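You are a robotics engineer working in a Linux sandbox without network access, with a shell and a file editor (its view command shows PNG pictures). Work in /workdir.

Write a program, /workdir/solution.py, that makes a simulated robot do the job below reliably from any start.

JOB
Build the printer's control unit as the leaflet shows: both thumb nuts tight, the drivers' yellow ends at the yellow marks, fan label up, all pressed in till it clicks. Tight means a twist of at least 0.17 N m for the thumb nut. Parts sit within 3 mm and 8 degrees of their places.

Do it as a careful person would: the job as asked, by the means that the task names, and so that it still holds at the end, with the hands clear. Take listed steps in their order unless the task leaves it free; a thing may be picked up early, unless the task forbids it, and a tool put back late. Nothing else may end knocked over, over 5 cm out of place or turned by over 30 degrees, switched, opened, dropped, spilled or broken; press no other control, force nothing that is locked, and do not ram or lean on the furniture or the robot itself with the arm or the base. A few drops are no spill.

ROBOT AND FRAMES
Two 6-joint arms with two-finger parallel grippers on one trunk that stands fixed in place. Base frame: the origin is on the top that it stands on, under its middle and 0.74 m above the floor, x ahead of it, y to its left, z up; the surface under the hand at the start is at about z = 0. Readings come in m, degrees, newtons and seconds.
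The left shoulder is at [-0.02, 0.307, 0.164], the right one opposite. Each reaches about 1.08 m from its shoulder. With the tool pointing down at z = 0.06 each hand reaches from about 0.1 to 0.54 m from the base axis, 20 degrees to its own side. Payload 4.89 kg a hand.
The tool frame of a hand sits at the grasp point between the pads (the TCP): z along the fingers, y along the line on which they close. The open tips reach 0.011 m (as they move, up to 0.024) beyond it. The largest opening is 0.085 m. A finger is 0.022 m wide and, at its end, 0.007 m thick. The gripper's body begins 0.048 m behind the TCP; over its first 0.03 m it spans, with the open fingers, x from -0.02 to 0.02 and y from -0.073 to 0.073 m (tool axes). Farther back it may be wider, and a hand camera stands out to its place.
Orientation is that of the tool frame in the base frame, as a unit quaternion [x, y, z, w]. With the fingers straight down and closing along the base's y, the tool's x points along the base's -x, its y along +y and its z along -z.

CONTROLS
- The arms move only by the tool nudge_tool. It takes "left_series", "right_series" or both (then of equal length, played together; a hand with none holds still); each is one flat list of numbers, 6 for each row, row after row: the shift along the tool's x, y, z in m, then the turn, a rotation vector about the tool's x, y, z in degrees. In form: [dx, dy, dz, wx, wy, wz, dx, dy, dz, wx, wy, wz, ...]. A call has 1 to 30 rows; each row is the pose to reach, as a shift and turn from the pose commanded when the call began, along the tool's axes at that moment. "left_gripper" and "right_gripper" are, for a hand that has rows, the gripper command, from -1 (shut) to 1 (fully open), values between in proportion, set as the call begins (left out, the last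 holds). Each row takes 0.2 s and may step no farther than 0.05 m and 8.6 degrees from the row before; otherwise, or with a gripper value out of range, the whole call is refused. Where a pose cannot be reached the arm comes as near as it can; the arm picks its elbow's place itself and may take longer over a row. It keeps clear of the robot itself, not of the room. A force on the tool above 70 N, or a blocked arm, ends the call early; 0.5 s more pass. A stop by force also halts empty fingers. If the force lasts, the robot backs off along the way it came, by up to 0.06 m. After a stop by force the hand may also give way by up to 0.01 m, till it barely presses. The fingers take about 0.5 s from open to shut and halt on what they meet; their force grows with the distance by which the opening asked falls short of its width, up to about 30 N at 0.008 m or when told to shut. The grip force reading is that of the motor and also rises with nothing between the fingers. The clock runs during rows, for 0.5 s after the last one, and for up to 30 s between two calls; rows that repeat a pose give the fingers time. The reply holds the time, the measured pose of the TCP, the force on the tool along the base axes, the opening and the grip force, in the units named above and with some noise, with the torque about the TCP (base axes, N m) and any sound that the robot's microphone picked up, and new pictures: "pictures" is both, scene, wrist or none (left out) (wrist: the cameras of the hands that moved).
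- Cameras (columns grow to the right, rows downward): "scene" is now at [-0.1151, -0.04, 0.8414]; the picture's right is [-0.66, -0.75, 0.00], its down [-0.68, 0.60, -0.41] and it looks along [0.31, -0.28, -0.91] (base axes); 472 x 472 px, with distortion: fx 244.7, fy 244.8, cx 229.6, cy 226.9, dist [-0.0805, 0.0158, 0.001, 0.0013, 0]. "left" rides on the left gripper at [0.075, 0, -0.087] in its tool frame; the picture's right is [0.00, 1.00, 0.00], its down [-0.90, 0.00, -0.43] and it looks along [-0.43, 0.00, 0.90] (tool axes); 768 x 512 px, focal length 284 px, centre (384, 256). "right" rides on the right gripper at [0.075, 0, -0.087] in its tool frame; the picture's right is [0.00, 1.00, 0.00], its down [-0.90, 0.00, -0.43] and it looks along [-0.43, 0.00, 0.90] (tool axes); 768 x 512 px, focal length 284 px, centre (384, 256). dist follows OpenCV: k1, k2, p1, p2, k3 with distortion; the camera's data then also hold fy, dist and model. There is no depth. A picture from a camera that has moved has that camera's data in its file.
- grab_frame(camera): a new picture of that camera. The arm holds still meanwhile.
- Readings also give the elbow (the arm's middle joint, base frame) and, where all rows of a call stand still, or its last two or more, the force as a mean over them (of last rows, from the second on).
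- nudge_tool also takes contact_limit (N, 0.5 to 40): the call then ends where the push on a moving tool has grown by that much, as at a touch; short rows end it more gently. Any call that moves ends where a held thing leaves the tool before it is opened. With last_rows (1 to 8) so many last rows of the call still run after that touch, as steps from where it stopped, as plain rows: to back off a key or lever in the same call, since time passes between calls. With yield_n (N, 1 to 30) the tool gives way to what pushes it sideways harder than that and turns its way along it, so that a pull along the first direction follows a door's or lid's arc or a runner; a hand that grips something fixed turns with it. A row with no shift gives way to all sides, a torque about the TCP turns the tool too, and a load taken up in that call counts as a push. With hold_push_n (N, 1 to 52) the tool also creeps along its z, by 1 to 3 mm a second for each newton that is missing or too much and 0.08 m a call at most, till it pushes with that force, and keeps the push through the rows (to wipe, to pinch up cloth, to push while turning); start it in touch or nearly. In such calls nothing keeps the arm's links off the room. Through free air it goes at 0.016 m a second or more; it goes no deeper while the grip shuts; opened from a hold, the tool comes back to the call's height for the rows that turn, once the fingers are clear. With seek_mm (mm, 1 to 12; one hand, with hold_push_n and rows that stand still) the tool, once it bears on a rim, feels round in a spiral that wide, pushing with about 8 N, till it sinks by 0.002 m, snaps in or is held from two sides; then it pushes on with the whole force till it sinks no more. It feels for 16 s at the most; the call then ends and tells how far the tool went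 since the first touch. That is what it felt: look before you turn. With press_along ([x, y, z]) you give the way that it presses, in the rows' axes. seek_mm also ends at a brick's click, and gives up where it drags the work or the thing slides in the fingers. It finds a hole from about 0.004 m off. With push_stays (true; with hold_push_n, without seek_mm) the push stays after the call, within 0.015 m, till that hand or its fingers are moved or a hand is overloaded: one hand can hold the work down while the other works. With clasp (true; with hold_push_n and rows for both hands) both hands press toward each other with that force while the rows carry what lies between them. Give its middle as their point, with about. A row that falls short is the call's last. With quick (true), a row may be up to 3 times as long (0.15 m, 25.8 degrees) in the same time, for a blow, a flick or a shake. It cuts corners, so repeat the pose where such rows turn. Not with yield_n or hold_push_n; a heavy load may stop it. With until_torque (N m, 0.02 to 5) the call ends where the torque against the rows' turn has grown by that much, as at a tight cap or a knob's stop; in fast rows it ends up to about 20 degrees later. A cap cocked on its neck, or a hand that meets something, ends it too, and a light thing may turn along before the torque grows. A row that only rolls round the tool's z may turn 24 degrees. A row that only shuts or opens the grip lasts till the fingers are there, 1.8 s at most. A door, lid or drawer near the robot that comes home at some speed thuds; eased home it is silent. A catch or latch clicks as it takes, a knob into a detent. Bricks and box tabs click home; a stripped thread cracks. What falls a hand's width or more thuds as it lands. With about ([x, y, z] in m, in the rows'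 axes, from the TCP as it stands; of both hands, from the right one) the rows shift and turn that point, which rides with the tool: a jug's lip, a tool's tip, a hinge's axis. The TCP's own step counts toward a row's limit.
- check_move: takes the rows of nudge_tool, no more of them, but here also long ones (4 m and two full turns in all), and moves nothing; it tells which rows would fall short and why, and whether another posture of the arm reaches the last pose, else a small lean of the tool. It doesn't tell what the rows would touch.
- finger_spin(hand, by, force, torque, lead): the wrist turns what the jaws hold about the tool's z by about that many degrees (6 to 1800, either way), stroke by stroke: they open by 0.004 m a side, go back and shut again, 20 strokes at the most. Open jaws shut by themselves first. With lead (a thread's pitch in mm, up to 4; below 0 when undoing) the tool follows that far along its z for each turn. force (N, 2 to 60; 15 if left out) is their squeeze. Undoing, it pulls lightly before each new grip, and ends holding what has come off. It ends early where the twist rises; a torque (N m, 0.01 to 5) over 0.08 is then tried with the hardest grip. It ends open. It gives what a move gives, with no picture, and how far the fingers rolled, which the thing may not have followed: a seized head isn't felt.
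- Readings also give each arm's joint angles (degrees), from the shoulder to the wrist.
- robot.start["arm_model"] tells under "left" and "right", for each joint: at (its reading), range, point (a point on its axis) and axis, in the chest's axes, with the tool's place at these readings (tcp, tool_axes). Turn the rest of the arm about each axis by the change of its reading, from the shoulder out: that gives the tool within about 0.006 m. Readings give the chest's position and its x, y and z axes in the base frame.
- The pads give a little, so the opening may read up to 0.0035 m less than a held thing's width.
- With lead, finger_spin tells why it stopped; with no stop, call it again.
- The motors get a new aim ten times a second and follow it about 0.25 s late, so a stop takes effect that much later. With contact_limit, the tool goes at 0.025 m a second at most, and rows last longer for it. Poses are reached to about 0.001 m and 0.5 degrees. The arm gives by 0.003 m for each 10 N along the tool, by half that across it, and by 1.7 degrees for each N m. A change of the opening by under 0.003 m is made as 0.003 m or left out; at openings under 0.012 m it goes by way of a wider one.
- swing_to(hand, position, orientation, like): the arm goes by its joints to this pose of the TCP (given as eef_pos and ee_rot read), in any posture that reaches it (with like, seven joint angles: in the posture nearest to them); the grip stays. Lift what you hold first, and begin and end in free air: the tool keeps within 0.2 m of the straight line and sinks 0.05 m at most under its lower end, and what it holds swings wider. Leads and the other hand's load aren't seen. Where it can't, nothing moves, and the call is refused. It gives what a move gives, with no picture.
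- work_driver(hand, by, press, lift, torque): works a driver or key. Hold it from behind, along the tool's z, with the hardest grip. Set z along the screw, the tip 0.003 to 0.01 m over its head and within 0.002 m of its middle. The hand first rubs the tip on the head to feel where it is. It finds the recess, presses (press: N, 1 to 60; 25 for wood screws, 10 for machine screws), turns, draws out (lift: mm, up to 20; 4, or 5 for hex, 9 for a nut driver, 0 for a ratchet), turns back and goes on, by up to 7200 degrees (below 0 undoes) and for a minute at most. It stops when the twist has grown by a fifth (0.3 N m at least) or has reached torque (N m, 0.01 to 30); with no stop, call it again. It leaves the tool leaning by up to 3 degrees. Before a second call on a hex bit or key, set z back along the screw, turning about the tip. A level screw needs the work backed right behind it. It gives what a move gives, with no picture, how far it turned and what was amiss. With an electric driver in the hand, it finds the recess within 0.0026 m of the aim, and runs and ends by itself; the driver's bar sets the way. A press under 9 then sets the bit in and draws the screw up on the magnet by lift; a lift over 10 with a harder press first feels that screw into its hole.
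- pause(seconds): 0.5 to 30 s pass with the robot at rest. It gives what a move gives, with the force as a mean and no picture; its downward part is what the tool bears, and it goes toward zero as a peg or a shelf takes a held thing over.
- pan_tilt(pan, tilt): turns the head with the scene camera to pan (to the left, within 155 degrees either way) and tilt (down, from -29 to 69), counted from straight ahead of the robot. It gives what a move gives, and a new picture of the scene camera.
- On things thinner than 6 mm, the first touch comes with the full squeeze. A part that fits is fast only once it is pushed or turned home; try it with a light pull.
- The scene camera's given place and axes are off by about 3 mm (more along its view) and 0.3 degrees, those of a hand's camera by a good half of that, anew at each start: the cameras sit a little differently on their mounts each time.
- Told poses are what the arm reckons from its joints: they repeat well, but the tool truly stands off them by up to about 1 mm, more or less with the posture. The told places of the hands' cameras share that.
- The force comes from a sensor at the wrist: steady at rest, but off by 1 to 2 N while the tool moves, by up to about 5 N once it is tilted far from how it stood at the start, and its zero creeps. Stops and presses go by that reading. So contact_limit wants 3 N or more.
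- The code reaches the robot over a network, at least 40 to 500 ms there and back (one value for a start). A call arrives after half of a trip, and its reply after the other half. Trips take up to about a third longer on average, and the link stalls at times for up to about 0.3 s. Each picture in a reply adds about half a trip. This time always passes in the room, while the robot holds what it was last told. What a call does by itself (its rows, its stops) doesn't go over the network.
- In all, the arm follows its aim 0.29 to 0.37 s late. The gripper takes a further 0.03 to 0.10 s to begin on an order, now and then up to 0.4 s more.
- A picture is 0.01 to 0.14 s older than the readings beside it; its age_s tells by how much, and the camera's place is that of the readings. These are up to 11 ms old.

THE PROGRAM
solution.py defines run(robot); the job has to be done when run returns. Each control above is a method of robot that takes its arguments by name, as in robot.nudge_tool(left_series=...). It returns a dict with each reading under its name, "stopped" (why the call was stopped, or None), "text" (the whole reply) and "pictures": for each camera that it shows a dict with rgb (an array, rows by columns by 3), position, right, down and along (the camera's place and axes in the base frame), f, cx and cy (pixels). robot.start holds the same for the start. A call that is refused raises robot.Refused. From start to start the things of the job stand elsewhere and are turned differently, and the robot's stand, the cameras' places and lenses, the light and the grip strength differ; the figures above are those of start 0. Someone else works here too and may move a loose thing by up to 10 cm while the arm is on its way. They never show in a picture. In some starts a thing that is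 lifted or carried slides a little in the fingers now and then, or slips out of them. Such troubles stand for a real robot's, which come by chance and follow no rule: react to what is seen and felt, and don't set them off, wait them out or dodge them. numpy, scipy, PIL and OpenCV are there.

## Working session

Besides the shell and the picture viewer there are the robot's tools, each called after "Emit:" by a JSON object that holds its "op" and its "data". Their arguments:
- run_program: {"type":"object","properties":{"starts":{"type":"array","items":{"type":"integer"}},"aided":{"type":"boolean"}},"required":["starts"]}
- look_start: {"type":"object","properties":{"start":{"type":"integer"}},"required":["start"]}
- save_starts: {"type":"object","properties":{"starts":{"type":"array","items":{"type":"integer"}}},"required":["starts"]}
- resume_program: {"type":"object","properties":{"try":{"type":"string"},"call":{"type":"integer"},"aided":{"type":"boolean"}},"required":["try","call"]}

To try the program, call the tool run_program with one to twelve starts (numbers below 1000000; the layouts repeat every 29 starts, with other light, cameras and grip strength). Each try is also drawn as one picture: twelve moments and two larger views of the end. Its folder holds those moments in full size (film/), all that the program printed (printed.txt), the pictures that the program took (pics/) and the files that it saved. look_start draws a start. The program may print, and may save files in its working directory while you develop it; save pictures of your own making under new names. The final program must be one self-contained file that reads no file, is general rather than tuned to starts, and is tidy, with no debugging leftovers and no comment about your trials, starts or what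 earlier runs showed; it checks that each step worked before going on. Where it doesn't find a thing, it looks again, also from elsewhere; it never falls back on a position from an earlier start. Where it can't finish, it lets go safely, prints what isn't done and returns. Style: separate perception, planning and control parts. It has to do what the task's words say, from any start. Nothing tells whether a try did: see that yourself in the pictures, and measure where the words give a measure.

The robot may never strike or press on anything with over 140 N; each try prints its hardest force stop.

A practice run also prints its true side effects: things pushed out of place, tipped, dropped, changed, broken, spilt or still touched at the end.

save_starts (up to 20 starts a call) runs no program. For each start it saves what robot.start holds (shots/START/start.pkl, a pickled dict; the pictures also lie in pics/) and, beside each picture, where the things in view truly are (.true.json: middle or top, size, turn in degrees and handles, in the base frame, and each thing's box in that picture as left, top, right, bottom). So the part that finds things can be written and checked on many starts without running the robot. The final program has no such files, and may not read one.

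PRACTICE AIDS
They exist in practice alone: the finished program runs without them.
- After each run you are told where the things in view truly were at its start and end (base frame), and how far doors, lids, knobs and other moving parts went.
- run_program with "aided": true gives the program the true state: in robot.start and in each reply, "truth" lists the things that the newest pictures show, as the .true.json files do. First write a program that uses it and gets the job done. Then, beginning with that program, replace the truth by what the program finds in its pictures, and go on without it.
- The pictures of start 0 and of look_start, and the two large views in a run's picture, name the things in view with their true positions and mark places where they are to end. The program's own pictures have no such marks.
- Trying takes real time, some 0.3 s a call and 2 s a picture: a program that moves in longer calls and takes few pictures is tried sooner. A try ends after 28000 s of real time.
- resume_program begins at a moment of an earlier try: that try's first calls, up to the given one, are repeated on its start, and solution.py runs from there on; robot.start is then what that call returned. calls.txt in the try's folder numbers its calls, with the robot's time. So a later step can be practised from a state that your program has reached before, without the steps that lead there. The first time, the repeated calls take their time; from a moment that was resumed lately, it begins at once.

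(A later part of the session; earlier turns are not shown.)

```bash
cd /workdir && cat src/50_planning*
```

```text
# =============================================================================
# Planning: free space, grasps, transfers and routes
# =============================================================================

class Terrain:
    """How high the things on the table stand, as maps that are grown by various radii."""
    FINE, STEP, LINK_BALL = MAP_CELL / 4, 0.1 * MM, ((6, 60), (10, 55), (13, 45), (15, 30))

    def __init__(self, clutter, things):
        clutter = np.uint16(clutter / self.STEP)
        drawn, tops = np.zeros(np.multiply(clutter.shape, 4), np.uint16), []
        for thing in things:
            for piece in thing.kind.shape.pieces:
                corners = apply(thing.frame, [(x, y, z) for z in (piece.z0, piece.z1) for x, y in piece.outline])
                tops.append((corners[:, 2].max() / self.STEP, (corners[:, :2] - MAP_LOW) / self.FINE - 0.5))
        for top, cells in sorted(tops, key=lambda entry: entry[0]):
            cv2.fillConvexPoly(drawn, cv2.convexHull(np.int32(cells[:, ::-1] * 16)), float(top), shift=4)
        fine = np.maximum(drawn, cv2.resize(clutter, drawn.shape[::-1], interpolation=cv2.INTER_NEAREST))
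        self.coarse = cv2.dilate(fine, np.ones((4, 4)), anchor=(0, 0))[::4, ::4].copy()
        self.maps = {'fingers': (cv2.dilate(fine, disc(1)), self.FINE), 'body': (cv2.dilate(fine, disc(4)), self.FINE),
                     'parts': (cv2.dilate(self.coarse, disc(4)), MAP_CELL),
                     'travel': (np.maximum(cv2.dilate(self.coarse, disc(5)), 40 * MM / self.STEP), MAP_CELL),
                     'links': (np.max([cv2.dilate(self.coarse, disc(cells)) + lift * MM / self.STEP
                                       for cells, lift in self.LINK_BALL], 0), MAP_CELL)}

    def room(self, points, layer):
        """How far the lowest of these points is above a map."""
        heights, cell = self.maps[layer]
        rows, columns = ((points[:, :2] - MAP_LOW) / cell).astype(int).T
        return float(np.min(points[:, 2] - self.STEP * heights.take(rows * heights.shape[1] + columns, mode='clip')))

    def room_at_work(self, tool, gap):
        fingers, body = (apply(tool, points) for points in gripper_points(round(gap / MM)))
        return min(self.room(fingers, 'fingers') - 0.3 * MM, self.room(body, 'body') - 2.5 * MM)

    def has_room_for(self, points):
        """Whether a part with these points would lie on bare table."""
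        return inside_work_area(points).all() and self.room(points * (1, 1, 0), 'parts') > -1 * MM

    def room_in_travel(self, tool, points):
        return self.room(apply(tool, points), 'travel') - 15 * MM

    def lifted(self, tool, points):
        """The pose, raised if these points of the tool are too low for travel."""
        return shifted(tool, UP * max(-self.room_in_travel(tool, points), 0))

    def room_for_links(self, spheres):
        return self.room(np.vstack(spheres[1:3])[:, :3], 'links')

    def free_spots(self, radius, near, count):
        """Places with bare table all round, spread out and the nearest to a point first."""
        room = ndimage.distance_transform_edt(self.coarse < 1 * MM / self.STEP) * MAP_CELL
        cells = np.argwhere(room > radius)
        points = MAP_LOW + (cells + 0.5) * MAP_CELL
        cost = np.linalg.norm(points - near, axis=1) - 4 * np.minimum(room[tuple(cells.T)], radius + 0.05)
        cost[~inside_work_area(points, 0.05)] = np.inf
        spots = []
        while len(spots) < count and len(cost) and np.isfinite(cost.min()):
            spots.append(points[np.argmin(cost)])
            cost[np.linalg.norm(points - spots[-1], axis=1) < 0.085] = np.inf
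        return spots


SIDE_WALL = 0.615
CAMERA_POST = np.array([(-0.09, 0, z, 0.085) for z in np.arange(0, 0.9, 0.06)])


def sphere_room(a, b):
    return np.min(np.linalg.norm(a[:, None, :3] - b[:, :3], axis=2) - a[:, 3:] - b[:, 3])


def clear_of_robot(spheres, other_arm):
    """Whether an arm keeps clear of itself, the camera post, the other arm and the side wall."""
    (trunk, _, wrist, hand), arm = spheres, np.vstack(spheres)
    return (np.max(arm[:, 1] + arm[:, 3]) < SIDE_WALL and sphere_room(trunk, np.vstack([wrist, hand])) > 0
            and sphere_room(arm, CAMERA_POST) > 0 and sphere_room(arm, other_arm) > 0)


Grasp = namedtuple('Grasp', 'frame width area rough', defaults=[False])
SIDE_ROOM, RELEASE_ROOM = 4 * MM, 2.5 * MM


def pad_position(kind, handle, approach, floors):
    """Fingertip positions, the best first, at which a pad covers much of a handle, keeps above
    the floors (up, level) and misses the rest of the part; with the area covered."""
    axis, plane = handle.axis, [1 - handle.axis, 2]
    basis = np.array([approach[plane], (-approach[2], approach[plane[0]])])

    def grid(low, high, steps):
        return np.stack(np.meshgrid(*np.linspace(low, high, steps).T), -1).reshape(-1, 2)

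    def covered(points, margin):
        along, across = np.moveaxis(np.float32(points @ basis.T) - np.float32(tips @ basis.T)[:, None], -1, 0)
        along, across = along - margin, np.abs(across) - PAD_WIDTH / 2 - margin
        return (along < 0) & (across < 0) & (along + across < -0.6 * PAD_CORNER)

    low, high = handle.low[plane], handle.high[plane]
    tips = grid(low - 10 * MM, high + 10 * MM, 56)
    for up, level in floors:
        tips = tips[tips @ up[plane] + np.min(pad_outline(0) @ basis @ up[plane]) > level]
    for piece in kind.shape.pieces:
        a, b = np.append(piece.outline.min(0), piece.z0), np.append(piece.outline.max(0), piece.z1)
        if any(a[axis] < end and b[axis] > start for start, end in (
                (handle.low[axis] - 15 * MM, handle.low[axis] - 0.3 * MM),
                (handle.high[axis] + 0.3 * MM, handle.high[axis] + 15 * MM))):
            tips = tips[~covered(grid(a[plane], b[plane], 9), 1 * MM).any(1)]
    if not len(tips):
        return []
    area = covered(grid(low + (high - low) / 24, high - (high - low) / 24, 12), 0).mean(1) * np.prod(high - low)
    depth, offset = basis @ (tips - (low + high) / 2).T
    ample = min(np.prod(high - low), 3.5e-4)
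    order = np.argsort(-1.2 * np.minimum(area / ample, 1) + 8 * depth + 12 * np.abs(offset))
    return [(tips[i], area[i]) for i in order[:150:3] if area[i] > min(30 * MM ** 2, 0.2 * ample)]


def pierces(shape, points):
    """Whether any of the points lies in or next to one of a shape's pieces."""
    low = np.array([(*piece.outline.min(0), piece.z0) for piece in shape.pieces]) - 2 * MM
    high = np.array([(*piece.outline.max(0), piece.z1) for piece in shape.pieces]) + 2 * MM
    near = points[np.all((points > low.min(0)) & (points < high.max(0)), 1)][:, None]
    return bool(np.any(np.all((near > low) & (near < high), 2)))


@functools.cache
def grasps_between(kind, source, target):
    """Grasps that suit a part on two floors, each given as (up in the part's frame, level)."""
    floors = [(np.array(up), level) for up, level in (source, target)]
    found = []
    for handle in kind.handles:
        closing = np.eye(3)[handle.axis]
        first, second = (up for up, _ in floors)
        swing = np.arctan2(np.cross(first, second) @ closing, first @ second)
        if max(abs(first @ closing), abs(second @ closing)) > 0.05 or abs(swing) > 130 * DEG:
            continue
        tilts = (np.array([0, 20, -20, 35, -35]) * DEG if abs(swing) < 10 * DEG
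                 else swing - np.sign(swing) * np.array([28, 35, 42, 49, 56]) * DEG)
        width = handle.high[handle.axis] - handle.low[handle.axis]
        body = gripper_points(round((width + 2 * SIDE_ROOM) / MM))[1]
        for tilt in tilts:
            approach = -turn(handle.axis, tilt) @ first
            positions = pad_position(kind, handle, approach, floors)
            for flip in (1, -1):
                for position, area in positions:
                    tip = (handle.low + handle.high) / 2
                    tip[[1 - handle.axis, 2]] = position
                    frame = pose(tip - approach * fingertip_reach(width), axes_from(approach, flip * closing))
                    points = apply(frame, body)
                    if all(np.min(points @ up) > level + 2 * MM for up, level in floors) and not pierces(kind.shape, points):
                        found.append(Grasp(frame, width, area))
                        break
    if kind is NUT and found and floors[0][0][2] > 0.99:
        found = [grasp._replace(frame=twin @ grasp.frame) for grasp in found for twin in kind.twins[:6]]
    return found


def rough_grasps(thing, terrain):
    """Pinches from all sides, as deep as the terrain allows, for a part whose handles are out of reach."""
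    middle = apply(thing.frame, thing.kind.shape.mass_centre)
    points = apply(thing.frame, edge_points(thing.kind.shape, 2 * MM))
    found = []
    for heading, tilt in itertools.product(np.arange(24) * 15 * DEG, np.array([0, 18, -18, 35, -35]) * DEG):
        tool = hand_pose(middle, heading, tilt)
        across = apply(inverse(tool), points)[:, 1]
        width, reach = np.ptp(across), fingertip_reach(min(np.ptp(across), FULL_GAP))
        if width > FULL_GAP - 2 * SIDE_ROOM:
            continue
        tool = tool @ pose((0, across.min() + width / 2, 5 * MM - reach))
        jaws = [(x, y, reach) for x in (-9 * MM, 0, 9 * MM) for y in np.linspace(-width / 2, width / 2, 12)]
        room = min(terrain.room_at_work(tool, width + 2 * SIDE_ROOM), terrain.room(apply(tool, jaws), 'fingers'))
        tool = shifted(tool, UP * max(1 * MM - room, 0))
        local = apply(inverse(tool), points)
        pinched = local[(np.abs(local[:, 0]) < PAD_WIDTH / 2) & (local[:, 2] < reach)]
        area = cv2.contourArea(cv2.convexHull(np.float32(pinched[:, ::2] / MM))) * MM ** 2 if len(pinched) > 2 else 0
        if area > 25 * MM ** 2:
            askew = 1 - np.abs(tool[:3, 1] @ thing.frame[:3, :3]).max()
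            found.append((3 * askew + 60 * MM ** 2 / area + 0.3 * abs(tilt),
                          Grasp(inverse(thing.frame) @ tool, width, area, True)))
    return [grasp for _, grasp in sorted(found, key=lambda entry: entry[0])]


def table_floor(kind, frame):
    """The floor that the table makes under a part, raised by a little room for the fingers."""
    up = kind.rest_of(frame)[2, :3]
    heights = kind.shape.vertices @ up
    return tuple(np.round(up, 4)), round(heights.min() + min(0.14 * np.ptp(heights), 1.5 * MM), 5)


def lean_of(tool):
    return np.arccos(np.clip(-tool[2, 2], -1, 1))


def backed_off(tool, kind):
    """The pose from which open fingers slide onto a part."""
    return tool @ pose((0, 0, -np.clip(kind.shape.radius, 30 * MM, 75 * MM)))


def lookout(tool, terrain):
    """A pose behind a grasp from which the hand camera looks down on the part."""
    if tool[2, 0] < 0:
        tool = pose(tool[:3, 3], axes_from(-UP, tool[:3, 1]))
    return terrain.lifted(tool @ pose((0, 0, -40 * MM)), hand_points(FULL_GAP))


def allowed_shortfall(kind):
    """How far above its seat a part may be let go, to be pressed home from the top."""
    return 0 if kind in (BOARD, NUT) else kind.fit.travel - 3.5 * MM


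class Transfer(namedtuple('Transfer', 'arm grasp target final cost')):
    @property
    def key(self):
        return self.arm.name, self.grasp.frame.round(2).tobytes(), self.final


class TransferPlanner:
    """Finds the next pick and place that brings a part nearer to one of some seats. A part that can't
    go there at once is set down in between: turned, stood up, or where the other arm reaches it."""
    HEADINGS = np.arange(12) * 30 * DEG

    def __init__(self, arms, scene, thing, seats):
        self.arms, self.thing, self.kind, self.seats = arms, thing, thing.kind, seats
        self.terrain, self.whole_terrain = scene.terrain(without=thing), scene.terrain()
        self.outline, self.known = edge_points(self.kind.shape, 12 * MM), {}
        radius = min(self.kind.shape.radius, 55 * MM) + 15 * MM
        self.spots = self.terrain.free_spots(radius, (2 * thing.centre[:2] + seats[0][:2, 3]) / 3, 14)

    def room(self, arm, tool, gap):
        """The room under an arm that works at this pose; -inf where it can't get there from above."""
        key = arm.name, tool.round(5).tobytes(), gap
            self.known[key] = -np.inf
            low, high = (arm.chain.solve(shifted(tool, UP * lift), 6 * DEG) for lift in (0, 70 * MM))
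            if low is not None and high is not None and np.abs(high - low).max() < 45 * DEG:
                room, spheres = self.terrain.room_at_work(tool, gap), arm.chain.spheres(low)
                if (room > -self.kind.fit.travel and self.terrain.room_for_links(spheres) > 0
                        and all(clear_of_robot(s, arm.other.parked) for s in (spheres, arm.chain.spheres(high)))):
                    self.known[key] = room

    def picks(self, source, floor):
        for grasp in grasps_between(self.kind, table_floor(self.kind, source), floor):
            for arm in self.arms:
                if self.room(arm, source @ grasp.frame, grasp.width + 2 * SIDE_ROOM) >= 0:
                    yield arm, grasp

    def strain(self, grasp, *places):
        """A cost for small contact areas and for leaning."""
        return 25 * MM ** 2 / grasp.area + 0.4 * max(lean_of(place @ grasp.frame) for place in places)

    def into_seat(self, source):
        """Transfers into a seat, with the camera looking down on it. Only fuses can't stand first."""
        fit, found = self.kind.fit, []
        levels = (fit.floor, fit.top - 6.8 * MM) if source[2, 2] > 0.99 else (2 * MM,) * (self.kind in FUSES)
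        picks = [pick for level in levels for pick in self.picks(source, ((0, 0, 1), level))]
        for (arm, grasp), seat, twin in itertools.product(picks, self.seats, self.kind.twins):
            tool = seat @ twin @ grasp.frame
            if tool[2, 0] < -0.01 or (self.kind is NUT and lean_of(tool) > 2 * DEG):
                continue
            short = max(0, *(-self.room(arm, tool, grasp.width + 2 * room) for room in (0, RELEASE_ROOM)))
            if short <= allowed_shortfall(self.kind):
                cost = self.strain(grasp, source, seat) + lean_of(tool) + 0.3 * (short > 0) + 50 * short
                found.append(Transfer(arm, grasp, seat @ twin, True, cost))
        return sorted(found, key=lambda transfer: transfer.cost)

    def fits(self, arm, grasp, target):
        return (self.room(arm, target @ grasp.frame, grasp.width + 2 * SIDE_ROOM) >= 0
                and self.terrain.has_room_for(apply(target, self.outline)))

    def via_table(self, source, spots, stops):
        """Transfers to the table from which the seat takes at most `stops` more set-downs."""
        rests = {table_floor(self.kind, rest @ twin): rest @ twin
                 for rest in self.kind.firm_rests for twin in self.kind.twins[::-1]
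                 if stops or rest[2, 2] > 0.99 or self.kind in FUSES}
        options = [(self.strain(grasp, source, rest), arm, grasp, rest)
                   for floor, rest in rests.items() for arm, grasp in self.picks(source, floor)]
        for spot in spots:
            found = []
            for (strain, arm, grasp, rest), heading in itertools.product(options, self.HEADINGS):
                target = flat_pose(*spot, 0, heading) @ rest
                if self.fits(arm, grasp, target):
                    cost = strain + self.cost_to_go(target, stops) + 0.1 * angle_between(source, target)
                    found.append(Transfer(arm, grasp, target, False, cost))
            yield from sorted((t for t in found if np.isfinite(t.cost)), key=lambda transfer: transfer.cost)[:8]

    def cost_to_go(self, source, stops):
        key = source.round(4).tobytes(), stops
            nearby = sorted(self.spots, key=lambda spot: np.linalg.norm(spot - source[:2, 3]))[:1]
            onward = self.via_table(source, nearby, stops - 1) if stops else iter(self.into_seat(source))
            self.known[key] = getattr(next(onward, None), 'cost', np.inf)

    def open_places(self, arm, grasp):
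        """Places where a hand can put the part down as it lies now."""
        as_it_lies = shifted(grounded(self.kind.shape, self.thing.frame[:3, :3]), UP * MM)
        places = (flat_pose(*spot, 0, heading) @ as_it_lies
                  for spot in self.spots for heading in sorted(wrap(self.HEADINGS), key=abs))
        return (place for place in places if self.fits(arm, grasp, place))

    def into_the_open(self, source):
        """Transfers that only get a part out of a tight place."""
        for grasp, arm in itertools.product(rough_grasps(self.thing, self.terrain), self.arms):
            if self.room(arm, source @ grasp.frame, grasp.width + 2 * SIDE_ROOM) >= 0:
                useful = (place for place in self.open_places(arm, grasp)
                          if any(np.isfinite(self.cost_to_go(self.kind.settled(place), stops)) for stops in (0, 1)))
                for place in itertools.islice(useful, 0, 7, 3):
                    yield Transfer(arm, grasp, place, False, 0)

    def presses(self):
        """(arm, tool) with which the fingertips bear on top of the seated part."""
        fit, seat = self.kind.fit, self.seats[0]
        position = seat[:3, 3] + UP * (fit.top + fingertip_reach(fit.spread))
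        for tilt, arm, heading in itertools.product((0, 12 * DEG), self.arms, np.arange(4) * 90 * DEG):
            tool = hand_pose(position, yaw_of(seat) + heading, tilt)
            if self.room(arm, tool, fit.spread) >= -1.5 * MM:
                yield arm, tool

    def is_passable(self, transfer):
        """Whether the arm has a way for each leg of a transfer."""
        arm, grasp, terrain = transfer.arm, transfer.grasp, self.whole_terrain
        pick, place = self.thing.frame @ grasp.frame, transfer.target @ grasp.frame
        view, empty = lookout(pick, terrain), hand_points(FULL_GAP)
        legs = ((backed_off(place, self.kind), arm.park_pose, empty), (arm.aim, view, empty),
                (view, backed_off(pick, self.kind), hand_points(grasp.width + 2 * SIDE_ROOM)),
                (pick, place, hand_points(grasp.width, apply(inverse(grasp.frame), self.outline))))
        return all(plan_route(arm.chain, start, goal, terrain, points, arm.other.parked) for start, goal, points in legs)

    def next_transfer(self, shunned=()):
        """The transfer that needs the fewest set-downs, other than those with these keys; or None."""
        source = self.thing.frame
        transfers = itertools.chain(self.into_seat(source), self.via_table(source, self.spots, 0),
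                                    self.via_table(source, self.spots[:8], 1), self.into_the_open(source))
        return next((option for option in transfers if option.key not in shunned and self.is_passable(option)), None)


def upper_envelope(values):
    """The lowest concave sequence that is nowhere under the values."""
    out = np.array(values, float)
    for i, j in itertools.combinations(range(len(out)), 2):
        out[i:j + 1] = np.maximum(out[i:j + 1], np.linspace(values[i], values[j], j - i + 1))
    return out


def plan_route(chain, start, goal, terrain, points, other_arm):
    """Tool poses from over the start to over the goal, straight or round the arm's base, and
    lifted where they have to be; or None. The points stand for the hand and what it holds."""
    def sweep(first, last, straight):
        count = int(np.max(np.abs(last - first) * (3, 3, 3, 2, 2, 1)) / (9 * DEG)) + 2
        tools = [chain.tool(q) for q in np.linspace(first, last, count)]
        line = np.linspace(tools[0][:3, 3], tools[-1][:3, 3], count)
        return [pose(position, tool[:3, :3]) for position, tool in zip(line, tools)] if straight else tools

    def lift_for(tool):
        q = chain.solve(tool)
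        links = terrain.room_for_links(chain.spheres(q)) - 10 * MM if q is not None else 0
        return max(-terrain.room_in_travel(tool, points), -links, 0)

    def lifted(tools):
        lifts = upper_envelope([lift_for(tool) for tool in tools])
        tools = [shifted(tool, UP * lift) for tool, lift in zip(tools, lifts)]
        joints = [chain.solve(tool) for tool in tools]
        if any(q is None for q in joints) or np.abs(np.diff(joints, axis=0)).max() > 30 * DEG:
            return None
        return tools if all(clear_of_robot(chain.spheres(q), other_arm) for q in joints[1:-1]) else None

    first, last = (chain.solve(shifted(tool, UP * lift_for(tool))) for tool in (start, goal))
    if first is None or last is None:
        return None
    middle = (first + last) / 2
    detours = [np.array([heading, lift * DEG, elbow * DEG, (lift + elbow) * DEG, 90 * DEG, middle[5]])
               for lift, elbow in ((-5, 115), (-15, 110), (5, 95), (-5, 85)) for heading in (middle[0], 0)]
    routes = itertools.chain(
        (sweep(first, last, straight) for straight in (True, False)),
        (sweep(first, detour, straight) + sweep(detour, last, straight)[1:]
         for detour in detours for straight in (True, False)))
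    return next(filter(None, map(lifted, routes)), None)


def hand_points(gap, load=None):
    points = np.vstack(gripper_points(round(gap / MM)))[::3]
    return points if load is None else np.vstack([points, load])


def hand_pose(position, heading, tilt=0.0):
    """The fingers pointing down; at heading 0 the camera is on the robot's side."""
    return pose(position, turn(2, heading) @ np.diag([-1.0, 1, -1]) @ turn(1, tilt))


SURVEY_VIEWS = [(name, hand_pose((x, y, 0.3), heading * DEG, tilt * DEG)) for name, x, y, heading, tilt in (
    ('left', 0.5, 0.0, 0, 0), ('left', 0.2, 0.0, 0, 0), ('left', 0.3, 0.1, -90, 20), ('left', 0.5, 0.2, 45, 20),
    ('right', 0.4, -0.2, 45, 20), ('right', 0.4, -0.5, -45, 20), ('right', 0.4, -0.7, -45, 20),
    ('right', 0.5, -0.8, 45, 20), ('right', 0.3, -0.9, -90, 20))]


def views_of(point, reach, arms, terrain, avoid=None):
    """(arm, tool) from which a camera sees a point from about this far above, the handiest first.
    With `avoid`, the camera keeps away from that position."""
    options = []
    for arm, heading, tilt, slant in itertools.product(arms, np.arange(12) * 30 * DEG, (0, 25, -25), (12, 28)):
        tool = hand_pose((0, 0, 0), heading, tilt * DEG)
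        ray = tool[:3, :3] @ turn(1, -slant * DEG)[:, 2]
        tool = shifted(tool, point - reach * ray - apply(tool, arm.camera.mount[:3, 3]))
        q = arm.chain.solve(tool, 8 * DEG)
        if q is not None and (avoid is None or np.linalg.norm(point - reach * ray - avoid) > 0.4 * reach):
            lift = max(-terrain.room_in_travel(tool, hand_points(FULL_GAP)), 0)
            cost = 2 * np.arccos(-ray[2]) + 0.01 * abs(tilt) + 25 * lift + 0.3 * np.abs(q - arm.joints).max()
            options.append((cost + 0.5 * (not arm.other.is_parked()), arm, shifted(tool, UP * lift)))
    for _, arm, tool in sorted(options, key=lambda option: option[0]):
        q = arm.chain.solve(tool, 8 * DEG)
        if q is not None and terrain.room_for_links(arm.chain.spheres(q)) > 0:
            if clear_of_robot(arm.chain.spheres(q), arm.other.parked):
                yield arm, tool
```

```bash
cd /workdir && cat src/34_colour* src/38_survey*; cat dev/dbg.py dev/x9.py dev/rp.py dev/opt.py
```

```text
# =============================================================================
# Perception: colours, and searching for parts by them
# =============================================================================

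class Colour(namedtuple('Colour', 'red blue light saturation hue shading')):
    """Two opponent chromas, the log of the lightness, and three spreads."""

    def density(self, tones):
        axis = unit((self.red, self.blue)).tolist()
        red, blue, light = tones[..., 0] - self.red, tones[..., 1] - self.blue, tones[..., 2] - self.light
        squares = (((red * axis[0] + blue * axis[1]) / self.saturation) ** 2
                   + ((blue * axis[0] - red * axis[1]) / self.hue) ** 2 + (light / self.shading) ** 2)
        return np.exp(-np.minimum(squares, 80) / 2) / ((2 * np.pi) ** 1.5 * self.saturation * self.hue * self.shading)


MAT = Colour(-0.25, 0.11, -0.95, 0.025, 0.02, 0.2)
TABLE_COLOURS = (MAT, Colour(-0.22, 0.08, -1.3, 0.03, 0.025, 0.25), Colour(-0.17, 0.04, -1.65, 0.04, 0.03, 0.35),
                 Colour(0.25, -0.155, -0.52, 0.05, 0.02, 0.1), Colour(0.35, -0.22, -0.82, 0.04, 0.02, 0.17),
                 Colour(0.39, -0.245, -1.3, 0.045, 0.02, 0.3), Colour(0.28, -0.105, -1.12, 0.055, 0.016, 0.25))
MATERIAL_COLOURS = {
    'black': Colour(0.01, -0.01, -2.2, 0.12, 0.1, 0.65), 'white': Colour(0.01, -0.01, -0.45, 0.06, 0.045, 0.35),
    'steel': Colour(0.01, -0.01, -0.95, 0.07, 0.05, 0.5), 'brass': Colour(0.39, -0.37, -1.25, 0.24, 0.05, 0.45),
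    'yellow': Colour(0.53, -0.6, -0.9, 0.25, 0.05, 0.35), 'copper': Colour(0.29, -0.25, -1.25, 0.25, 0.13, 0.5),
    'orange': Colour(0.9, -0.29, -1.25, 0.3, 0.06, 0.4), 'red': Colour(1.3, -0.07, -1.35, 0.3, 0.05, 0.35),
    'green': Colour(-0.35, -0.43, -1.4, 0.15, 0.06, 0.55), 'pcb': Colour(-0.37, -0.42, -1.8, 0.24, 0.1, 0.45),
    'blue': Colour(-0.66, 0.57, -1.25, 0.18, 0.05, 0.4), 'navy': Colour(-0.6, 0.52, -1.15, 0.25, 0.07, 0.6),
    'purple': Colour(-0.07, 0.41, -1.15, 0.15, 0.08, 0.45)}
ANY_COLOUR = 0.1


def tones_of(rgb):
    red, green, blue = np.moveaxis(rgb * np.float32((1, 1, 1.07)) / 255, -1, 0)
    light = (red + green + blue) / 3 + 0.03
    return np.stack([0.87 * (red - (green + blue) / 2) / light, 0.75 * (blue - green) / light, np.log(light)], -1)


def table_density(tones):
    return sum(colour.density(tones) for colour in TABLE_COLOURS) / len(TABLE_COLOURS)


class WhiteBalance:
    """The colour cast of a camera, taken from the picture that has shown most of the mat."""

    def __init__(self):
        self.cast, self.support = np.zeros(3, np.float32), 50

    def learn(self, picture):
        offsets = (tones_of(picture.rgb[::6, ::6])[picture.usable[::6, ::6]] - MAT[:3]) * (1, 1, 0)
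        cast = np.zeros(3)
        for radius in (0.11, 0.08, 0.05, 0.04, 0.03):
            near = np.linalg.norm(offsets - cast, axis=1) < radius
            cast = offsets[near].sum(0) / max(near.sum(), 1)
        if near.sum() > self.support:
            self.cast, self.support = np.float32(cast), near.sum()


class Colouring:
    """What the colours of a picture's pixels say they show. `colours` are indices into a palette."""

    def __init__(self, picture):
        codes = (blur(picture.rgb, 0.5) // 2) @ np.int32((1 << 14, 1 << 7, 1))
        palette, colours = np.unique(np.where(picture.usable, codes, -1), return_inverse=True)
        self.picture, self.colours, self.known = picture, np.int32(colours).reshape(codes.shape), {}
        self.is_real = palette >= 0
        self.tones = tones_of(np.float32(palette[:, None] >> (14, 7, 0) & 127) * 2 + 0.5) - picture.balance.cast
        sample = self.tones[self.colours[picture.usable][::37]]
        exposures = np.linspace(-0.5, 0.5, 11)
        fits = [np.log(table_density(sample - UP * exposure) + ANY_COLOUR).sum() - 50 * abs(exposure)
                for exposure in exposures]
        self.tones[:, 2] -= exposures[np.argmax(fits)]
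        self.table = table_density(self.tones) * self.is_real
        self.anything = (0.2 * self.table + ANY_COLOUR
                         + sum(colour.density(self.tones) for colour in MATERIAL_COLOURS.values()) / 16)

    def evidence(self, material):
        """The log odds of each colour for a material against all else; for the table they are at most 0."""
        if material not in self.known:
            if material in MATERIAL_COLOURS:
                odds = np.log((MATERIAL_COLOURS[material].density(self.tones) + ANY_COLOUR / 4) / self.anything)
                odds = np.clip(odds, np.where(self.table > 4 * ANY_COLOUR, -2.5, -1.2), 2)
            else:
                odds = np.clip(np.log((self.table + 1e-9) / self.anything), -1.8, 0)
            self.known[material] = np.float32(odds * self.is_real)
        return self.known[material]

    def bare(self):
        """The pixels that surely show bare table."""
        bare = np.uint8(self.table > 4 * ANY_COLOUR)[self.colours]
        bare = cv2.morphologyEx(cv2.medianBlur(bare, 3), cv2.MORPH_OPEN, disc(3))
        return cv2.erode(cv2.dilate(bare, disc(2)), disc(3)) > 0

    def scores(self, shape, frame, shifts):
        """The evidence for a shape with bare table round it, in square metres, at each shift."""
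        picture, centre = self.picture, apply(frame, shape.centre)
        window = picture.window(shape, frame, 5)
        if min(window[2] - window[0], window[3] - window[1]) < 8:
            return np.zeros(len(shifts))
        shades, _ = picture.draw(shape, frame, window)
        near = cv2.dilate(shades, disc(4)) > 0
        stride = int(np.sqrt(near.sum() / 450)) + 1
        rows, columns = np.nonzero(near[::stride, ::stride])
        shades = shades[rows * stride, columns * stride]
        moves = np.round(picture.project(centre + shifts) - picture.project(centre)).astype(int)
        columns = np.clip(columns[:, None] * stride + window[0] + moves[:, 0], 0, picture.size[0] - 1)
        rows = np.clip(rows[:, None] * stride + window[1] + moves[:, 1], 0, picture.size[1] - 1)
        colours, materials = self.colours.take(rows * picture.size[0] + columns), shape.materials[shades]
        total = sum(self.evidence(material).take(colours[materials == material]).sum(0)
                    for material in set(shape.materials))
        return total * (stride * apply(inverse(picture.eye), centre)[2] / picture.focal) ** 2

    def match(self, shape, frame):
        """How well a shape's colours agree with the picture, and how much of the table round it
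        is bare; both up to 1."""
        picture = self.picture
        rim = int(9 * MM * picture.focal / distance(picture.eye, frame)) + 3
        left, top, right, bottom = window = picture.window(shape, frame, rim)
        if min(right - left, bottom - top) < 8:
            return 0.0, 0.0
        cut = np.s_[top:bottom, left:right]
        shades, usable, colours = picture.draw(shape, frame, window)[0], picture.usable[cut], self.colours[cut]
        values = [self.evidence(material)[colours[(shape.materials == material)[shades] & usable]]
                  for material in set(shape.materials) & set(MATERIAL_COLOURS)]
        weight = sum(np.sqrt(len(value)) for value in values)
        agreement = sum(value.sum() / np.sqrt(max(len(value), 1)) for value in values) / (2 * weight + 10)
        around = (cv2.dilate(shades, disc(rim)) > 0) & (cv2.dilate(shades, disc(2)) == 0) & usable
        shown = min(1.3 * np.sum(usable & (shades > 0)) / (np.sum(shades > 0) + 1), 1)
        return shown * agreement, shown * np.sum(self.table[colours[around]] > ANY_COLOUR) / (around.sum() + 1)


class Sighting(namedtuple('Sighting', 'kind frame likeness agreement bareness')):
    @property
    def worth(self):
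        unusual = self.frame[2, 2] < (0.9 if self.kind.is_squat else -0.5)
        return self.likeness + self.agreement + self.bareness - 0.2 * unusual

    @property
    def is_convincing(self):
        return self.likeness > (0.4 if self.kind.is_large else 0.55) and self.agreement > 0 and self.worth > 1.6


def likely_poses(kind, colourings, place, reach, count):
    """The resting poses near a place (x, y, z) for which the colours speak most."""
    steps = np.linspace(-reach, reach, 2 * int(min(reach / (1.7 * MM), 8)) + 1)
    shifts = np.array([(x, y, 0) for x in steps for y in steps])
    found = []
    for rest in kind.rests:
        period = 2 * np.pi / (len(kind.twins) if rest[2, 2] > 0.99 else 1)
        options = []
        for yaw in np.arange(0, period - 1e-6, (10 if kind.is_large else 20) * DEG):
            frame = flat_pose(*place, yaw) @ rest
            frame[:2, 3] += place[:2] - apply(frame, kind.shape.centre)[:2]
            scores = sum(colouring.scores(kind.shape, frame, shifts) for colouring in colourings)
            options.append((scores.max(), shifted(frame, shifts[np.argmax(scores)])))
        found += [option for i, option in enumerate(options)
                  if option[0] >= max(options[i - 1][0], options[(i + 1) % len(options)][0])]
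    found.sort(key=lambda option: (not (kind.is_squat and option[1][2, 2] > 0.99), -option[0]))
    return [frame for _, frame in found[:count]]


def sight(kind, colourings, guess):
    """Fit a part from a guess, and judge the result by its edges and its colours."""
    pictures = [colouring.picture for colouring in colourings]
    size = max(kind.shape.radius * p.focal / distance(p.eye, guess) for p in pictures)
    twists = ON_SUPPORT if kind.is_large else ON_TABLE
    frame, likeness = fit_pose(kind.marks, pictures, guess, twists, [f for f in (4, 2) if size > 11 * f] + [1])
    return Sighting(kind, frame, likeness, *np.mean([c.match(kind.shape, frame) for c in colourings], 0))


def search(kind, colourings, place, reach, count=4):
    """The best sighting of a part near a place."""
    sightings = [sight(kind, colourings, frame) for frame in likely_poses(kind, colourings, place, reach, count)]
    return max(sightings, key=lambda sighting: sighting.worth)


# =============================================================================
# Perception: a map of the table and of the parts on it
# =============================================================================

MAP_LOW, MAP_CELL, MAP_SHAPE = np.array([-0.3, -1.2]), 4 * MM, (290, 480)
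MAP_POINTS = MAP_LOW + (np.moveaxis(np.indices(MAP_SHAPE), 0, -1) + 0.5) * MAP_CELL
WORK_LOW, WORK_HIGH = np.array([-0.02, -1.0]), np.array([0.72, 0.5])
LEVELS = np.array([0, 7, 14, 22, 32, 45, 60, 80, 100, 130, 160, 200, 240, 280]) * MM
OVERHANG, WALL_HEIGHT, LEAFLET_SLOPE = 3, 1.0, 2.1


def inside_work_area(points, margin=0.0):
    return np.all((points[..., :2] > WORK_LOW + margin) & (points[..., :2] < WORK_HIGH - margin), -1)


def unsurveyed_heights():
    """Heights to keep above before anything is seen: low things, then leaflets, then the wall."""
    return np.float32(np.interp(MAP_POINTS[..., 0], (0.48, 0.66, 0.685, 0.69), (0.07, 0.27, 0.27, WALL_HEIGHT)))


def onto_map(picture, image, z):
    """An image of a picture's size, as it falls on the map at height z; zero outside the view."""
    cells = np.array([[0, MAP_CELL, MAP_POINTS[0, 0, 0]], [MAP_CELL, 0, MAP_POINTS[0, 0, 1]], [0, 0, z], [0, 0, 1]])
    local = inverse(picture.eye)[:3] @ cells
    lens = np.array([[picture.focal, 0, picture.centre[0]], [0, picture.focal, picture.centre[1]], [0, 0, 1]])
    warped = cv2.warpPerspective(image, lens @ local, MAP_SHAPE[::-1], flags=cv2.INTER_NEAREST | cv2.WARP_INVERSE_MAP)
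    in_front = local[2, 0] * np.arange(MAP_SHAPE[1]) > 0.02 - local[2, 2] - local[2, 1] * np.arange(MAP_SHAPE[0])[:, None]
    return warped * in_front


def at_all_levels(picture, mask):
    return np.array([onto_map(picture, np.uint8(mask), z) for z in LEVELS]) > 0


def footprint(shape, frame, margin):
    cells = (apply(frame, shape.vertices)[:, :2] - MAP_POINTS[0, 0]) / MAP_CELL
    mask = cv2.fillConvexPoly(np.zeros(MAP_SHAPE, np.uint8), cv2.convexHull(np.int32(cells[:, ::-1] * 16)), 1, shift=4)
    return cv2.dilate(mask, disc(round(margin / MAP_CELL))) > 0


class Survey:
    """What pictures from several sides tell: space in front of bare table is free."""

    def __init__(self, colourings, arm_bases):
        self.colourings, self.stock = colourings, inside_work_area(MAP_POINTS)
        for base in arm_bases:
            self.stock &= np.linalg.norm(MAP_POINTS - base[:2], axis=2) > 90 * MM
        self.free = np.zeros((len(LEVELS), *MAP_SHAPE), bool)
        self.seen = np.zeros(MAP_SHAPE, bool)
        for colouring in colourings:
            self.carve(colouring)
        depths, bare = MAP_POINTS[:, 0, 0], self.free[0, :, inside_work_area(MAP_POINTS).any(0)].sum(0)
        ended = (depths > 0.68) & (bare <= 0.6 * np.interp(0.66, depths, bare))
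        self.wall = depths[ended].min(initial=0.76)

    def carve(self, colouring):
        self.free |= at_all_levels(colouring.picture, colouring.bare())
        self.seen |= onto_map(colouring.picture, np.uint8(colouring.picture.usable), 0) > 0

    def explain(self, things):
        """Take known things off the map, with the space that only they hide."""
        hidden, other = np.zeros_like(self.free), np.zeros_like(self.free)
        for colouring in self.colourings:
            picture = colouring.picture
            covered = np.zeros_like(picture.usable)
            for thing in things:
                if picture.shows(apply(thing.frame, thing.kind.shape.vertices)).any():
                    covered |= picture.covered_by(thing.kind.shape, thing.frame, 5)
            hidden |= at_all_levels(picture, covered)
            other |= at_all_levels(picture, picture.usable & ~covered)
        self.free |= hidden & ~other
        for thing in things:
            self.free |= footprint(thing.kind.shape, thing.frame, 8 * MM)

    def is_taken(self, point, radius):
        return np.any(~self.free[1] & (np.linalg.norm(MAP_POINTS - point[:2], axis=2) < radius))

    def heights(self):
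        """How high unknown things may stand. The only tall ones are leaflets, which lean back."""
        taken = ~self.free
        taken[:OVERHANG] = np.logical_or.accumulate(taken[OVERHANG - 1::-1], 0)[::-1]
        heights = np.append(LEVELS, LEVELS[-1])[np.logical_and.accumulate(taken, 0).sum(0)]
        heights = np.where(self.seen, heights, np.minimum(heights, unsurveyed_heights()))
        heights = np.where(MAP_POINTS[..., 0] < 0.45, np.minimum(heights, 0.1), heights)
        heights[MAP_POINTS[..., 0] < WORK_LOW[0]] = 0
        heights = cv2.morphologyEx(np.float32(heights), cv2.MORPH_OPEN, np.ones((3, 3)))
        heights = np.maximum(heights, cv2.morphologyEx(heights * (heights > 0.11), cv2.MORPH_CLOSE, disc(8)))
        depths = MAP_POINTS[..., 0] - np.maximum.accumulate(np.where(heights > 0, MAP_LOW[0], MAP_POINTS[..., 0]), 0)
        heights = np.float32(np.where(heights > 0.11, np.minimum(heights, 0.025 + LEAFLET_SLOPE * depths), heights))
        heights[MAP_POINTS[..., 0] > self.wall] = WALL_HEIGHT
        return heights

    def hints(self, kind):
        """The middles of the heaps that have a part's size; those first that have most of its
        colour and stand free."""
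        shares, views = np.zeros(MAP_SHAPE), np.full(MAP_SHAPE, 0.01)
        for colouring in self.colourings:
            picture, matches = colouring.picture, np.uint8(colouring.evidence(kind.colour) > 0)
            shares += onto_map(picture, matches[colouring.colours], LEVELS[1])
            views += onto_map(picture, np.uint8(picture.usable), LEVELS[1])
        taken = np.uint8(~self.free[:OVERHANG].all(0) & self.seen & self.stock)
        sizes, found = np.sort(kind.shape.high - kind.shape.low), []
        for neck in (2, 4, 6):
            labels, _ = ndimage.label(ndimage.binary_opening(taken, np.ones((neck, neck))))
            for cells in ndimage.value_indices(labels, ignore_value=0).values():
                centre, sides, _ = cv2.minAreaRect(np.float32(MAP_POINTS[cells]))
                share = np.mean(shares[cells] / views[cells])
                if (0.5 * sizes[2] < max(sides) + MAP_CELL < 1.15 * sizes[2] + 30 * MM and share > 0.03
                        and min(sides) < 1.15 * sizes[1] + 25 * MM
                        and all(np.linalg.norm(centre - place[:2]) > 0.4 * sizes[2] for _, place in found)):
                    heap = np.zeros(MAP_SHAPE, np.uint8)
                    heap[cells] = 1
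                    ring = cv2.dilate(heap, disc(4)) > cv2.dilate(heap, disc(2))
                    found.append((share * np.mean(self.free[:OVERHANG, ring]) ** 4, np.append(centre, 0)))
        return [place for _, place in sorted(found, key=lambda entry: -entry[0])]

    def views(self, kind, place):
        """The pictures that show a place best."""
        around = place + 0.7 * kind.shape.radius * np.vstack([np.eye(3)[:2], -np.eye(3)[:2], np.zeros(3)])
        worth = [colouring.picture.shows(around).mean() ** 2 / np.linalg.norm(colouring.picture.eye[:3, 3] - place)
                 for colouring in self.colourings]
        return [self.colourings[i] for i in np.argsort(worth)[::-1][:3] if worth[i] > 0.4 * max(worth)]

    def sightings(self, kind):
        """What may be things of a kind and is not yet explained: clear sightings as they turn up, then
        the doubtful ones, the best first."""
        reach, doubtful = np.clip(0.3 * kind.shape.radius, 7 * MM, 25 * MM), []
        for place in self.hints(kind)[:14]:
            if self.views(kind, place) and self.is_taken(place, kind.shape.radius / 2):
                sighting = search(kind, self.views(kind, place), place, reach, 2)
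                if sighting.worth > 1.85:
                    yield sighting
                elif sighting.worth > 1.1:
                    doubtful.append((sighting, place))
        for sighting, place in sorted(doubtful, key=lambda entry: -entry[0].worth)[:8]:
            if self.is_taken(place, kind.shape.radius / 2):
                yield sighting
# development wrappers: tiles of fits and a log of what was decided
TILES=[]
def _u8(x): return (np.clip(x,0,1)*255).astype(np.uint8)
def tile(p,shape,frame,size=200,text='',margin=1.4):
    l,t,r,b=p.window(shape,frame,2,clip=False); h=min(int(max(r-l,b-t)*margin/2)+2,384); cu,cv=np.clip(((l+r)//2,(t+b)//2),0,(768,512))
    w=(cu-h,cv-h,cu+h,cv+h); f=max(1,int(np.ceil(size/(2*h))))
    M=np.array([[f,0,-w[0]*f+(f-1)/2],[0,f,-w[1]*f+(f-1)/2]],float)
    im=cv2.warpAffine(cv2.LUT(p.rgb,_u8((np.arange(256)/255)**0.7)),M,(2*h*f,2*h*f),flags=cv2.INTER_CUBIC)
    sh,_=p.draw(shape,frame,w,f); e=(sh!=np.roll(sh,1,0))|(sh!=np.roll(sh,1,1))
    im[e]=(im[e]*0.5+np.array([255,0,255])*0.5).astype(np.uint8)
    im=cv2.resize(im,(size,size),interpolation=cv2.INTER_AREA)
    cv2.putText(im,text,(2,11),0,0.38,(255,255,0),1); return im
def keep(name,im):
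    TILES.append(1); cv2.imwrite(f'T{G.n:04d}_{len(TILES):03d}_{name}.jpg',im[...,::-1],[cv2.IMWRITE_JPEG_QUALITY,93])
def rel(a,b):
    d=inverse(a)@b; return f'{np.round(d[:3,3]*1e3,1)} {np.round(Rotation.from_matrix(d[:3,:3]).as_rotvec(degrees=True),1)}'
def note(*a): log(f'[{G.n} {G.clock:.0f}s]',*a)

def meta(tag,picture,**k):
    with open('meta.pkl','ab') as f: pickle.dump(dict(tag=tag,n=G.n,eye=picture.eye,usable=cv2.imencode('.png',np.uint8(picture.usable))[1].tobytes(),cast=picture.balance.cast,truth=G.truth,**k),f)
def wrap_method(cls,name):
    def deco(f):
        old=getattr(cls,name); setattr(cls,name,lambda self,*a,**k: f(old,self,*a,**k))
    return deco
def near_truth(c,r=0.012):
    T=[t for t in (G.truth or []) if np.linalg.norm(np.array(t['centre'][:2])-c[:2])<r]
    return [(t['name'],np.round((np.array(t['centre'])-c)*1e3,1).tolist(),t.get('tilt')) for t in T]
@wrap_method(Arm,'picture')
def _(old,self):
    p=old(self); meta('pic',p,hand=self.name,tool=self.tool,gap=self.gap); return p
@wrap_method(Thing,'relocate')
def _(old,self,colourings,reach,trust):
    before=self.frame; s=old(self,colourings,reach,trust); kind=self.kind
    t=f'{kind.name[:6]} L{s.likeness:.2f} A{s.agreement:.2f} B{s.bareness:.2f}'; c=apply(s.frame,kind.shape.centre)
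    note('see' if trust else 'examine',t,'OK' if s.is_convincing else 'NO',np.round(c,4),np.round(s.frame[2,:3],2),rel(before,kind.nearest_twin(s.frame,before)),near_truth(c))
    meta('see',colourings[-1].picture,kind=kind.name,before=before,frame=s.frame,raised=self.raised,views=len(colourings))
    keep('see',tile(colourings[-1].picture,kind.shape,s.frame,200,f'{G.n} '+t)); return s
_fih=fit_in_hand
def fit_in_hand(kind,picture,tool,guess,up):
    f=_fih(kind,picture,tool,guess,up); g=guess if f is None else f; l=Overlay(picture,kind.marks,tool@g).likeness()
    note('inhand',kind.name,'NONE' if f is None else '',round(l,2),rel(np.eye(4),pose(g[:3,3]-guess[:3,3],g[:3,:3]@guess[:3,:3].T)))
    meta('hand',picture,kind=kind.name,tool=tool,expected=guess,up=up,frame=f)
    keep('hand',tile(picture,kind.shape,tool@g,200,f'{G.n} {l:.2f}')); return f
@wrap_method(Thing,'refit')
def _(old,self,picture):
    before=self.frame; t=time.time(); ok=old(self,picture); l=Overlay(picture,self.kind.marks,self.frame).likeness(); B=BOARD_ON_CHASSIS if self.kind is not STAND else np.eye(4)
    note('refit',self.kind.name,ok,round(l,2),rel(before@B,self.frame@B),'z',round(self.frame[2,3]*1e3,1),f'{time.time()-t:.1f}s')
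    meta('refit',picture,kind=self.kind.name,before=before,frame=self.frame,done=len(CELL.scene.done))
    keep('unit',tile(picture,self.kind.marks,self.frame,500,f'{G.n} {l:.2f}',1.0)); return ok
def dump(planner):
    sc=CELL.scene; th=planner.thing
    pickle.dump(dict(clutter=sc.clutter,unit=sc.unit.frame,done=len(sc.done),kind=th.kind.name,thing=th.frame,raised=th.raised,seats=planner.seats,loose=[(t.kind.name,t.frame) for t in sc.loose if t is not th],joints=[a.joints for a in CELL.arms]),open(f'state{G.n}.pkl','wb'))
@wrap_method(TransferPlanner,'next_transfer')
def _(old,self,shunned=()):
    t=time.time(); tr=old(self,shunned)
    if tr is None: note('NOPLAN',self.kind.name,self.thing.centre,f'{time.time()-t:.1f}s'); dump(self)
    else: note('plan',self.kind.name,tr.arm.name,'final' if tr.final else 'table','ROUGH'*tr.grasp.rough,'lean',round(lean_of(self.thing.frame@tr.grasp.frame)/DEG),round(lean_of(tr.target@tr.grasp.frame)/DEG),'w',round(tr.grasp.width*1e3,1),'area',round(tr.grasp.area*1e6),tr.target[:2,3],f'{time.time()-t:.1f}s')
    return tr
@wrap_method(Cell,'pick')
def _(old,self,planner,transfer):
    ok=old(self,planner,transfer); note('picked' if ok else 'REPLAN',transfer.arm.gap); return ok
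@wrap_method(Cell,'survey')
def _(old,self):
    global CELL
    CELL=self; t=time.time(); old(self); note('survey',self.scene.unit.frame[:3,3],round(yaw_of(self.scene.unit.frame)/DEG),[t.kind.name for t in self.scene.loose],f'{time.time()-t:.0f}s')
@wrap_method(Cell,'let_go')
def _(old,self,room):
    h=self.hold; note('let_go',h.kind.name,'foot z',round(apply(h.arm.tool@h.frame,h.kind.shape.vertices)[:,2].min()*1e3,1),'F',h.arm.force); old(self,room)
@wrap_method(Cell,'bear_on')
def _(old,self,step):
    arm,tool=old(self,step); note('bear',step.kind.name,arm.name,None if tool is None else round((arm.tool[2,3]-tool[2,3])*1e3,1),'gap',arm.gap); return arm,tool
@wrap_method(Hold,'feed')
def _(old,self,seat,short):
    self.seat=seat; n=G.n; ok=old(self,seat,short); note('feed',self.kind.name,ok,'short',round(short*1e3,1),'calls',G.n-n,rel(seat,self.arm.tool@self.frame),'tool',np.round(inverse(self.arm.tool)[:3,:3]@((self.arm.tool@self.frame)[:3,3]-seat[:3,3])*(1e3,1e3,0),1)); return ok
@wrap_method(Hold,'feel_round')
def _(old,self):
    rim=self.arm.tool; n=G.n; h=self.height_over(self.seat); ok=old(self); a=rim[:3,1]; d=self.arm.tool[:3,3]-rim[:3,3]
    note('feel',self.kind.name,ok,'rim',round(h*1e3,1),'probes',G.n-n,'moved',np.round(np.array([d@np.cross(UP,a),d@a,d[2]])*1e3,1),'F',self.arm.force); return ok
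@wrap_method(Hold,'is_walled')
def _(old,self):
    h=self.height_over(self.seat); ok=old(self); note('walled',ok,round(h*1e3,1)); return ok
@wrap_method(Arm,'press')
def _(old,self,forces):
    z=self.tool; n=G.n; old(self,forces); note('press',forces,'calls',G.n-n-1,'click',self.clicked,'moved',np.round((self.tool-z)[:3,3]*1e3,1),'gap',self.gap)
@wrap_method(Arm,'spin')
def _(old,self,*a):
    z=self.tool; n=G.n; ok=old(self,*a); note('spin',ok,'calls',G.n-n,'moved',np.round((self.tool-z)[:3,3]*1e3,1),self.reply['stopped']); return ok
@wrap_method(Task,'carry_out')
def _(old,self):
    note('=====',self.kind.name,f'wall {time.time()-G.t0:.0f} cpu {time.process_time():.0f} mem {mem()}'); ok=old(self); note('result',ok); return ok
_T=Trouble.__init__
def _ti(self,*a): _T(self,*a); note('TROUBLE',*a,[f.name for f in traceback.extract_stack()[-7:-1] if f.name not in('_','<lambda>')])
Trouble.__init__=_ti
def guard(robot,calls,wall):
    global G
    G=Guard(robot,calls,wall); return G
_run=run
SEEN=set()
@wrap_method(Task,'secure')
def _(old,self):
    if self.is_fast and self.kind not in SEEN and self.kind not in (BOARD,NUT):
        SEEN.add(self.kind); arm,tool=self.cell.bear_on(self.step); arm.clicked=False
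        if tool is not None: arm.press([36])
        arm.line(shifted(arm.aim,UP*0.02))
    return old(self)
Task.ATTEMPTS=4
def run(robot):
    import cProfile,os
    pr=cProfile.Profile(time.process_time); log(os.environ.get('OMP_NUM_THREADS'),os.environ.get('OPENBLAS_NUM_THREADS'),cv2.getNumThreads()); cv2.setNumThreads(1)
    try: pr.runcall(_run,guard(robot,1100,2400)) if robot.start['left_eef_pos'][0]>0.56 and robot.start['right_eef_pos'][0]>0.5 else _run(guard(robot,1100,2400))
    except SystemError: print('guard')
    except Exception: log(traceback.format_exc()); print(traceback.format_exc()[-300:])
    try: pr.dump_stats('prof')
    except Exception: pass
# replay of the pictures of a run
exec(open('/workdir/dev/lib.py').read())
KINDS['fuse stand']=STAND
def metas(run):
    out=[]
    with open(f'/workdir/runs/{run}/meta.pkl','rb') as f:
        while True:
            try: out.append(pickle.load(f))
            except EOFError: break
    hand={m['n']:m['hand'] for m in out if m['tag']=='pic'}
    files=sorted((f[:-5] for f in glob.glob(f'/workdir/runs/{run}/pics/*.json') if not f.split('/')[-1].startswith('000')),key=lambda f:int(f.split('/')[-1].split('_')[0])); base={}; i=0
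    for m in out:
        if m['tag']=='pic' and m['n'] not in base:
            j=i
            while j<len(files) and np.linalg.norm(np.array(json.load(open(files[j]+'.json'))['position'])-m['eye'][:3,3])>0.005: j+=1
            if j<len(files): base[m['n']]=files[j]; i=j+1
    for m in out: m['run']=run; m['hand']=hand.get(m['n']); m['file']=base.get(m['n'])
    out=[m for m in out if m['file']]
    return out
class _B: pass
def pic(m):
    base=m['file']
    d=json.load(open(base+'.json')); rgb=cv2.imread(base+'.png')[...,::-1].copy()
    p=Picture(rgb,m['eye'],d['f'],np.array((d['cx'],d['cy']))-0.5,cv2.imdecode(np.frombuffer(m['usable'],np.uint8),0)>0)
    p.balance=_B(); p.balance.cast=m['cast']; return p
def sheet(ims,n,name='a'):
    ims=list(ims)
    while len(ims)%n: ims.append(np.zeros_like(ims[0]))
    cv2.imwrite(f'/workdir/v/{name}.png',np.vstack([np.hstack(ims[i:i+n]) for i in range(0,len(ims),n)])[...,::-1])
def rel(a,b):
    d=inverse(a)@b; return f'{np.round(d[:3,3]*1e3,1)} {np.round(Rotation.from_matrix(d[:3,:3]).as_rotvec(degrees=True),1)}'
RUNS=lambda n: sorted(os.path.basename(r) for r in glob.glob(f'/workdir/runs/{n}_start*'))
exec(open('/workdir/dev/rp.py').read())
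def optimise(make,P,samples,rounds=2,steps=None):
    """samples: [picture, frame, twists]"""
    P=dict(P)
    def refit():
        sh=Shape(make(**P))
        for s in samples: s[1],_=fit_pose(sh,[s[0]],s[1],s[2],(1,),4)
    def score(Q):
        sh=Shape(make(**Q)); return np.mean([Overlay(p,sh,f).likeness() for p,f,_ in samples])
    for r in range(rounds):
        refit(); best=score(P)
        for k in (steps or P):
            d=(steps or {}).get(k,0.3)/(1+r)
            for sg in (1,-1):
                moved=False
                for _ in range(6):
                    Q=dict(P); Q[k]=P[k]+sg*d; s=score(Q)
                    if s>best+1e-4: best,P,moved=s,Q,True
                    else: break
                if moved: break
        print(round(best,4),{k:round(v,2) for k,v in P.items()},flush=True)
    return P
def samples_of(kind,runs,tags=('see','hand'),test=lambda m:True,limit=40):
    out=[]
    for r in runs:
        for m in metas(r):
            if m['tag'] in tags and m['kind']==kind and test(m): out.append(m)
    out=[out[i] for i in np.unique(np.linspace(0,len(out)-1,limit).astype(int))]
    return [[pic(m),m['frame'],ON_TABLE] if m['tag']=='see' else [pic(m),m['tool']@m['expected'],freedoms(m['tool'][:3,:3],(1.5,.5,1.5),(0,0,0))] for m in out]
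```

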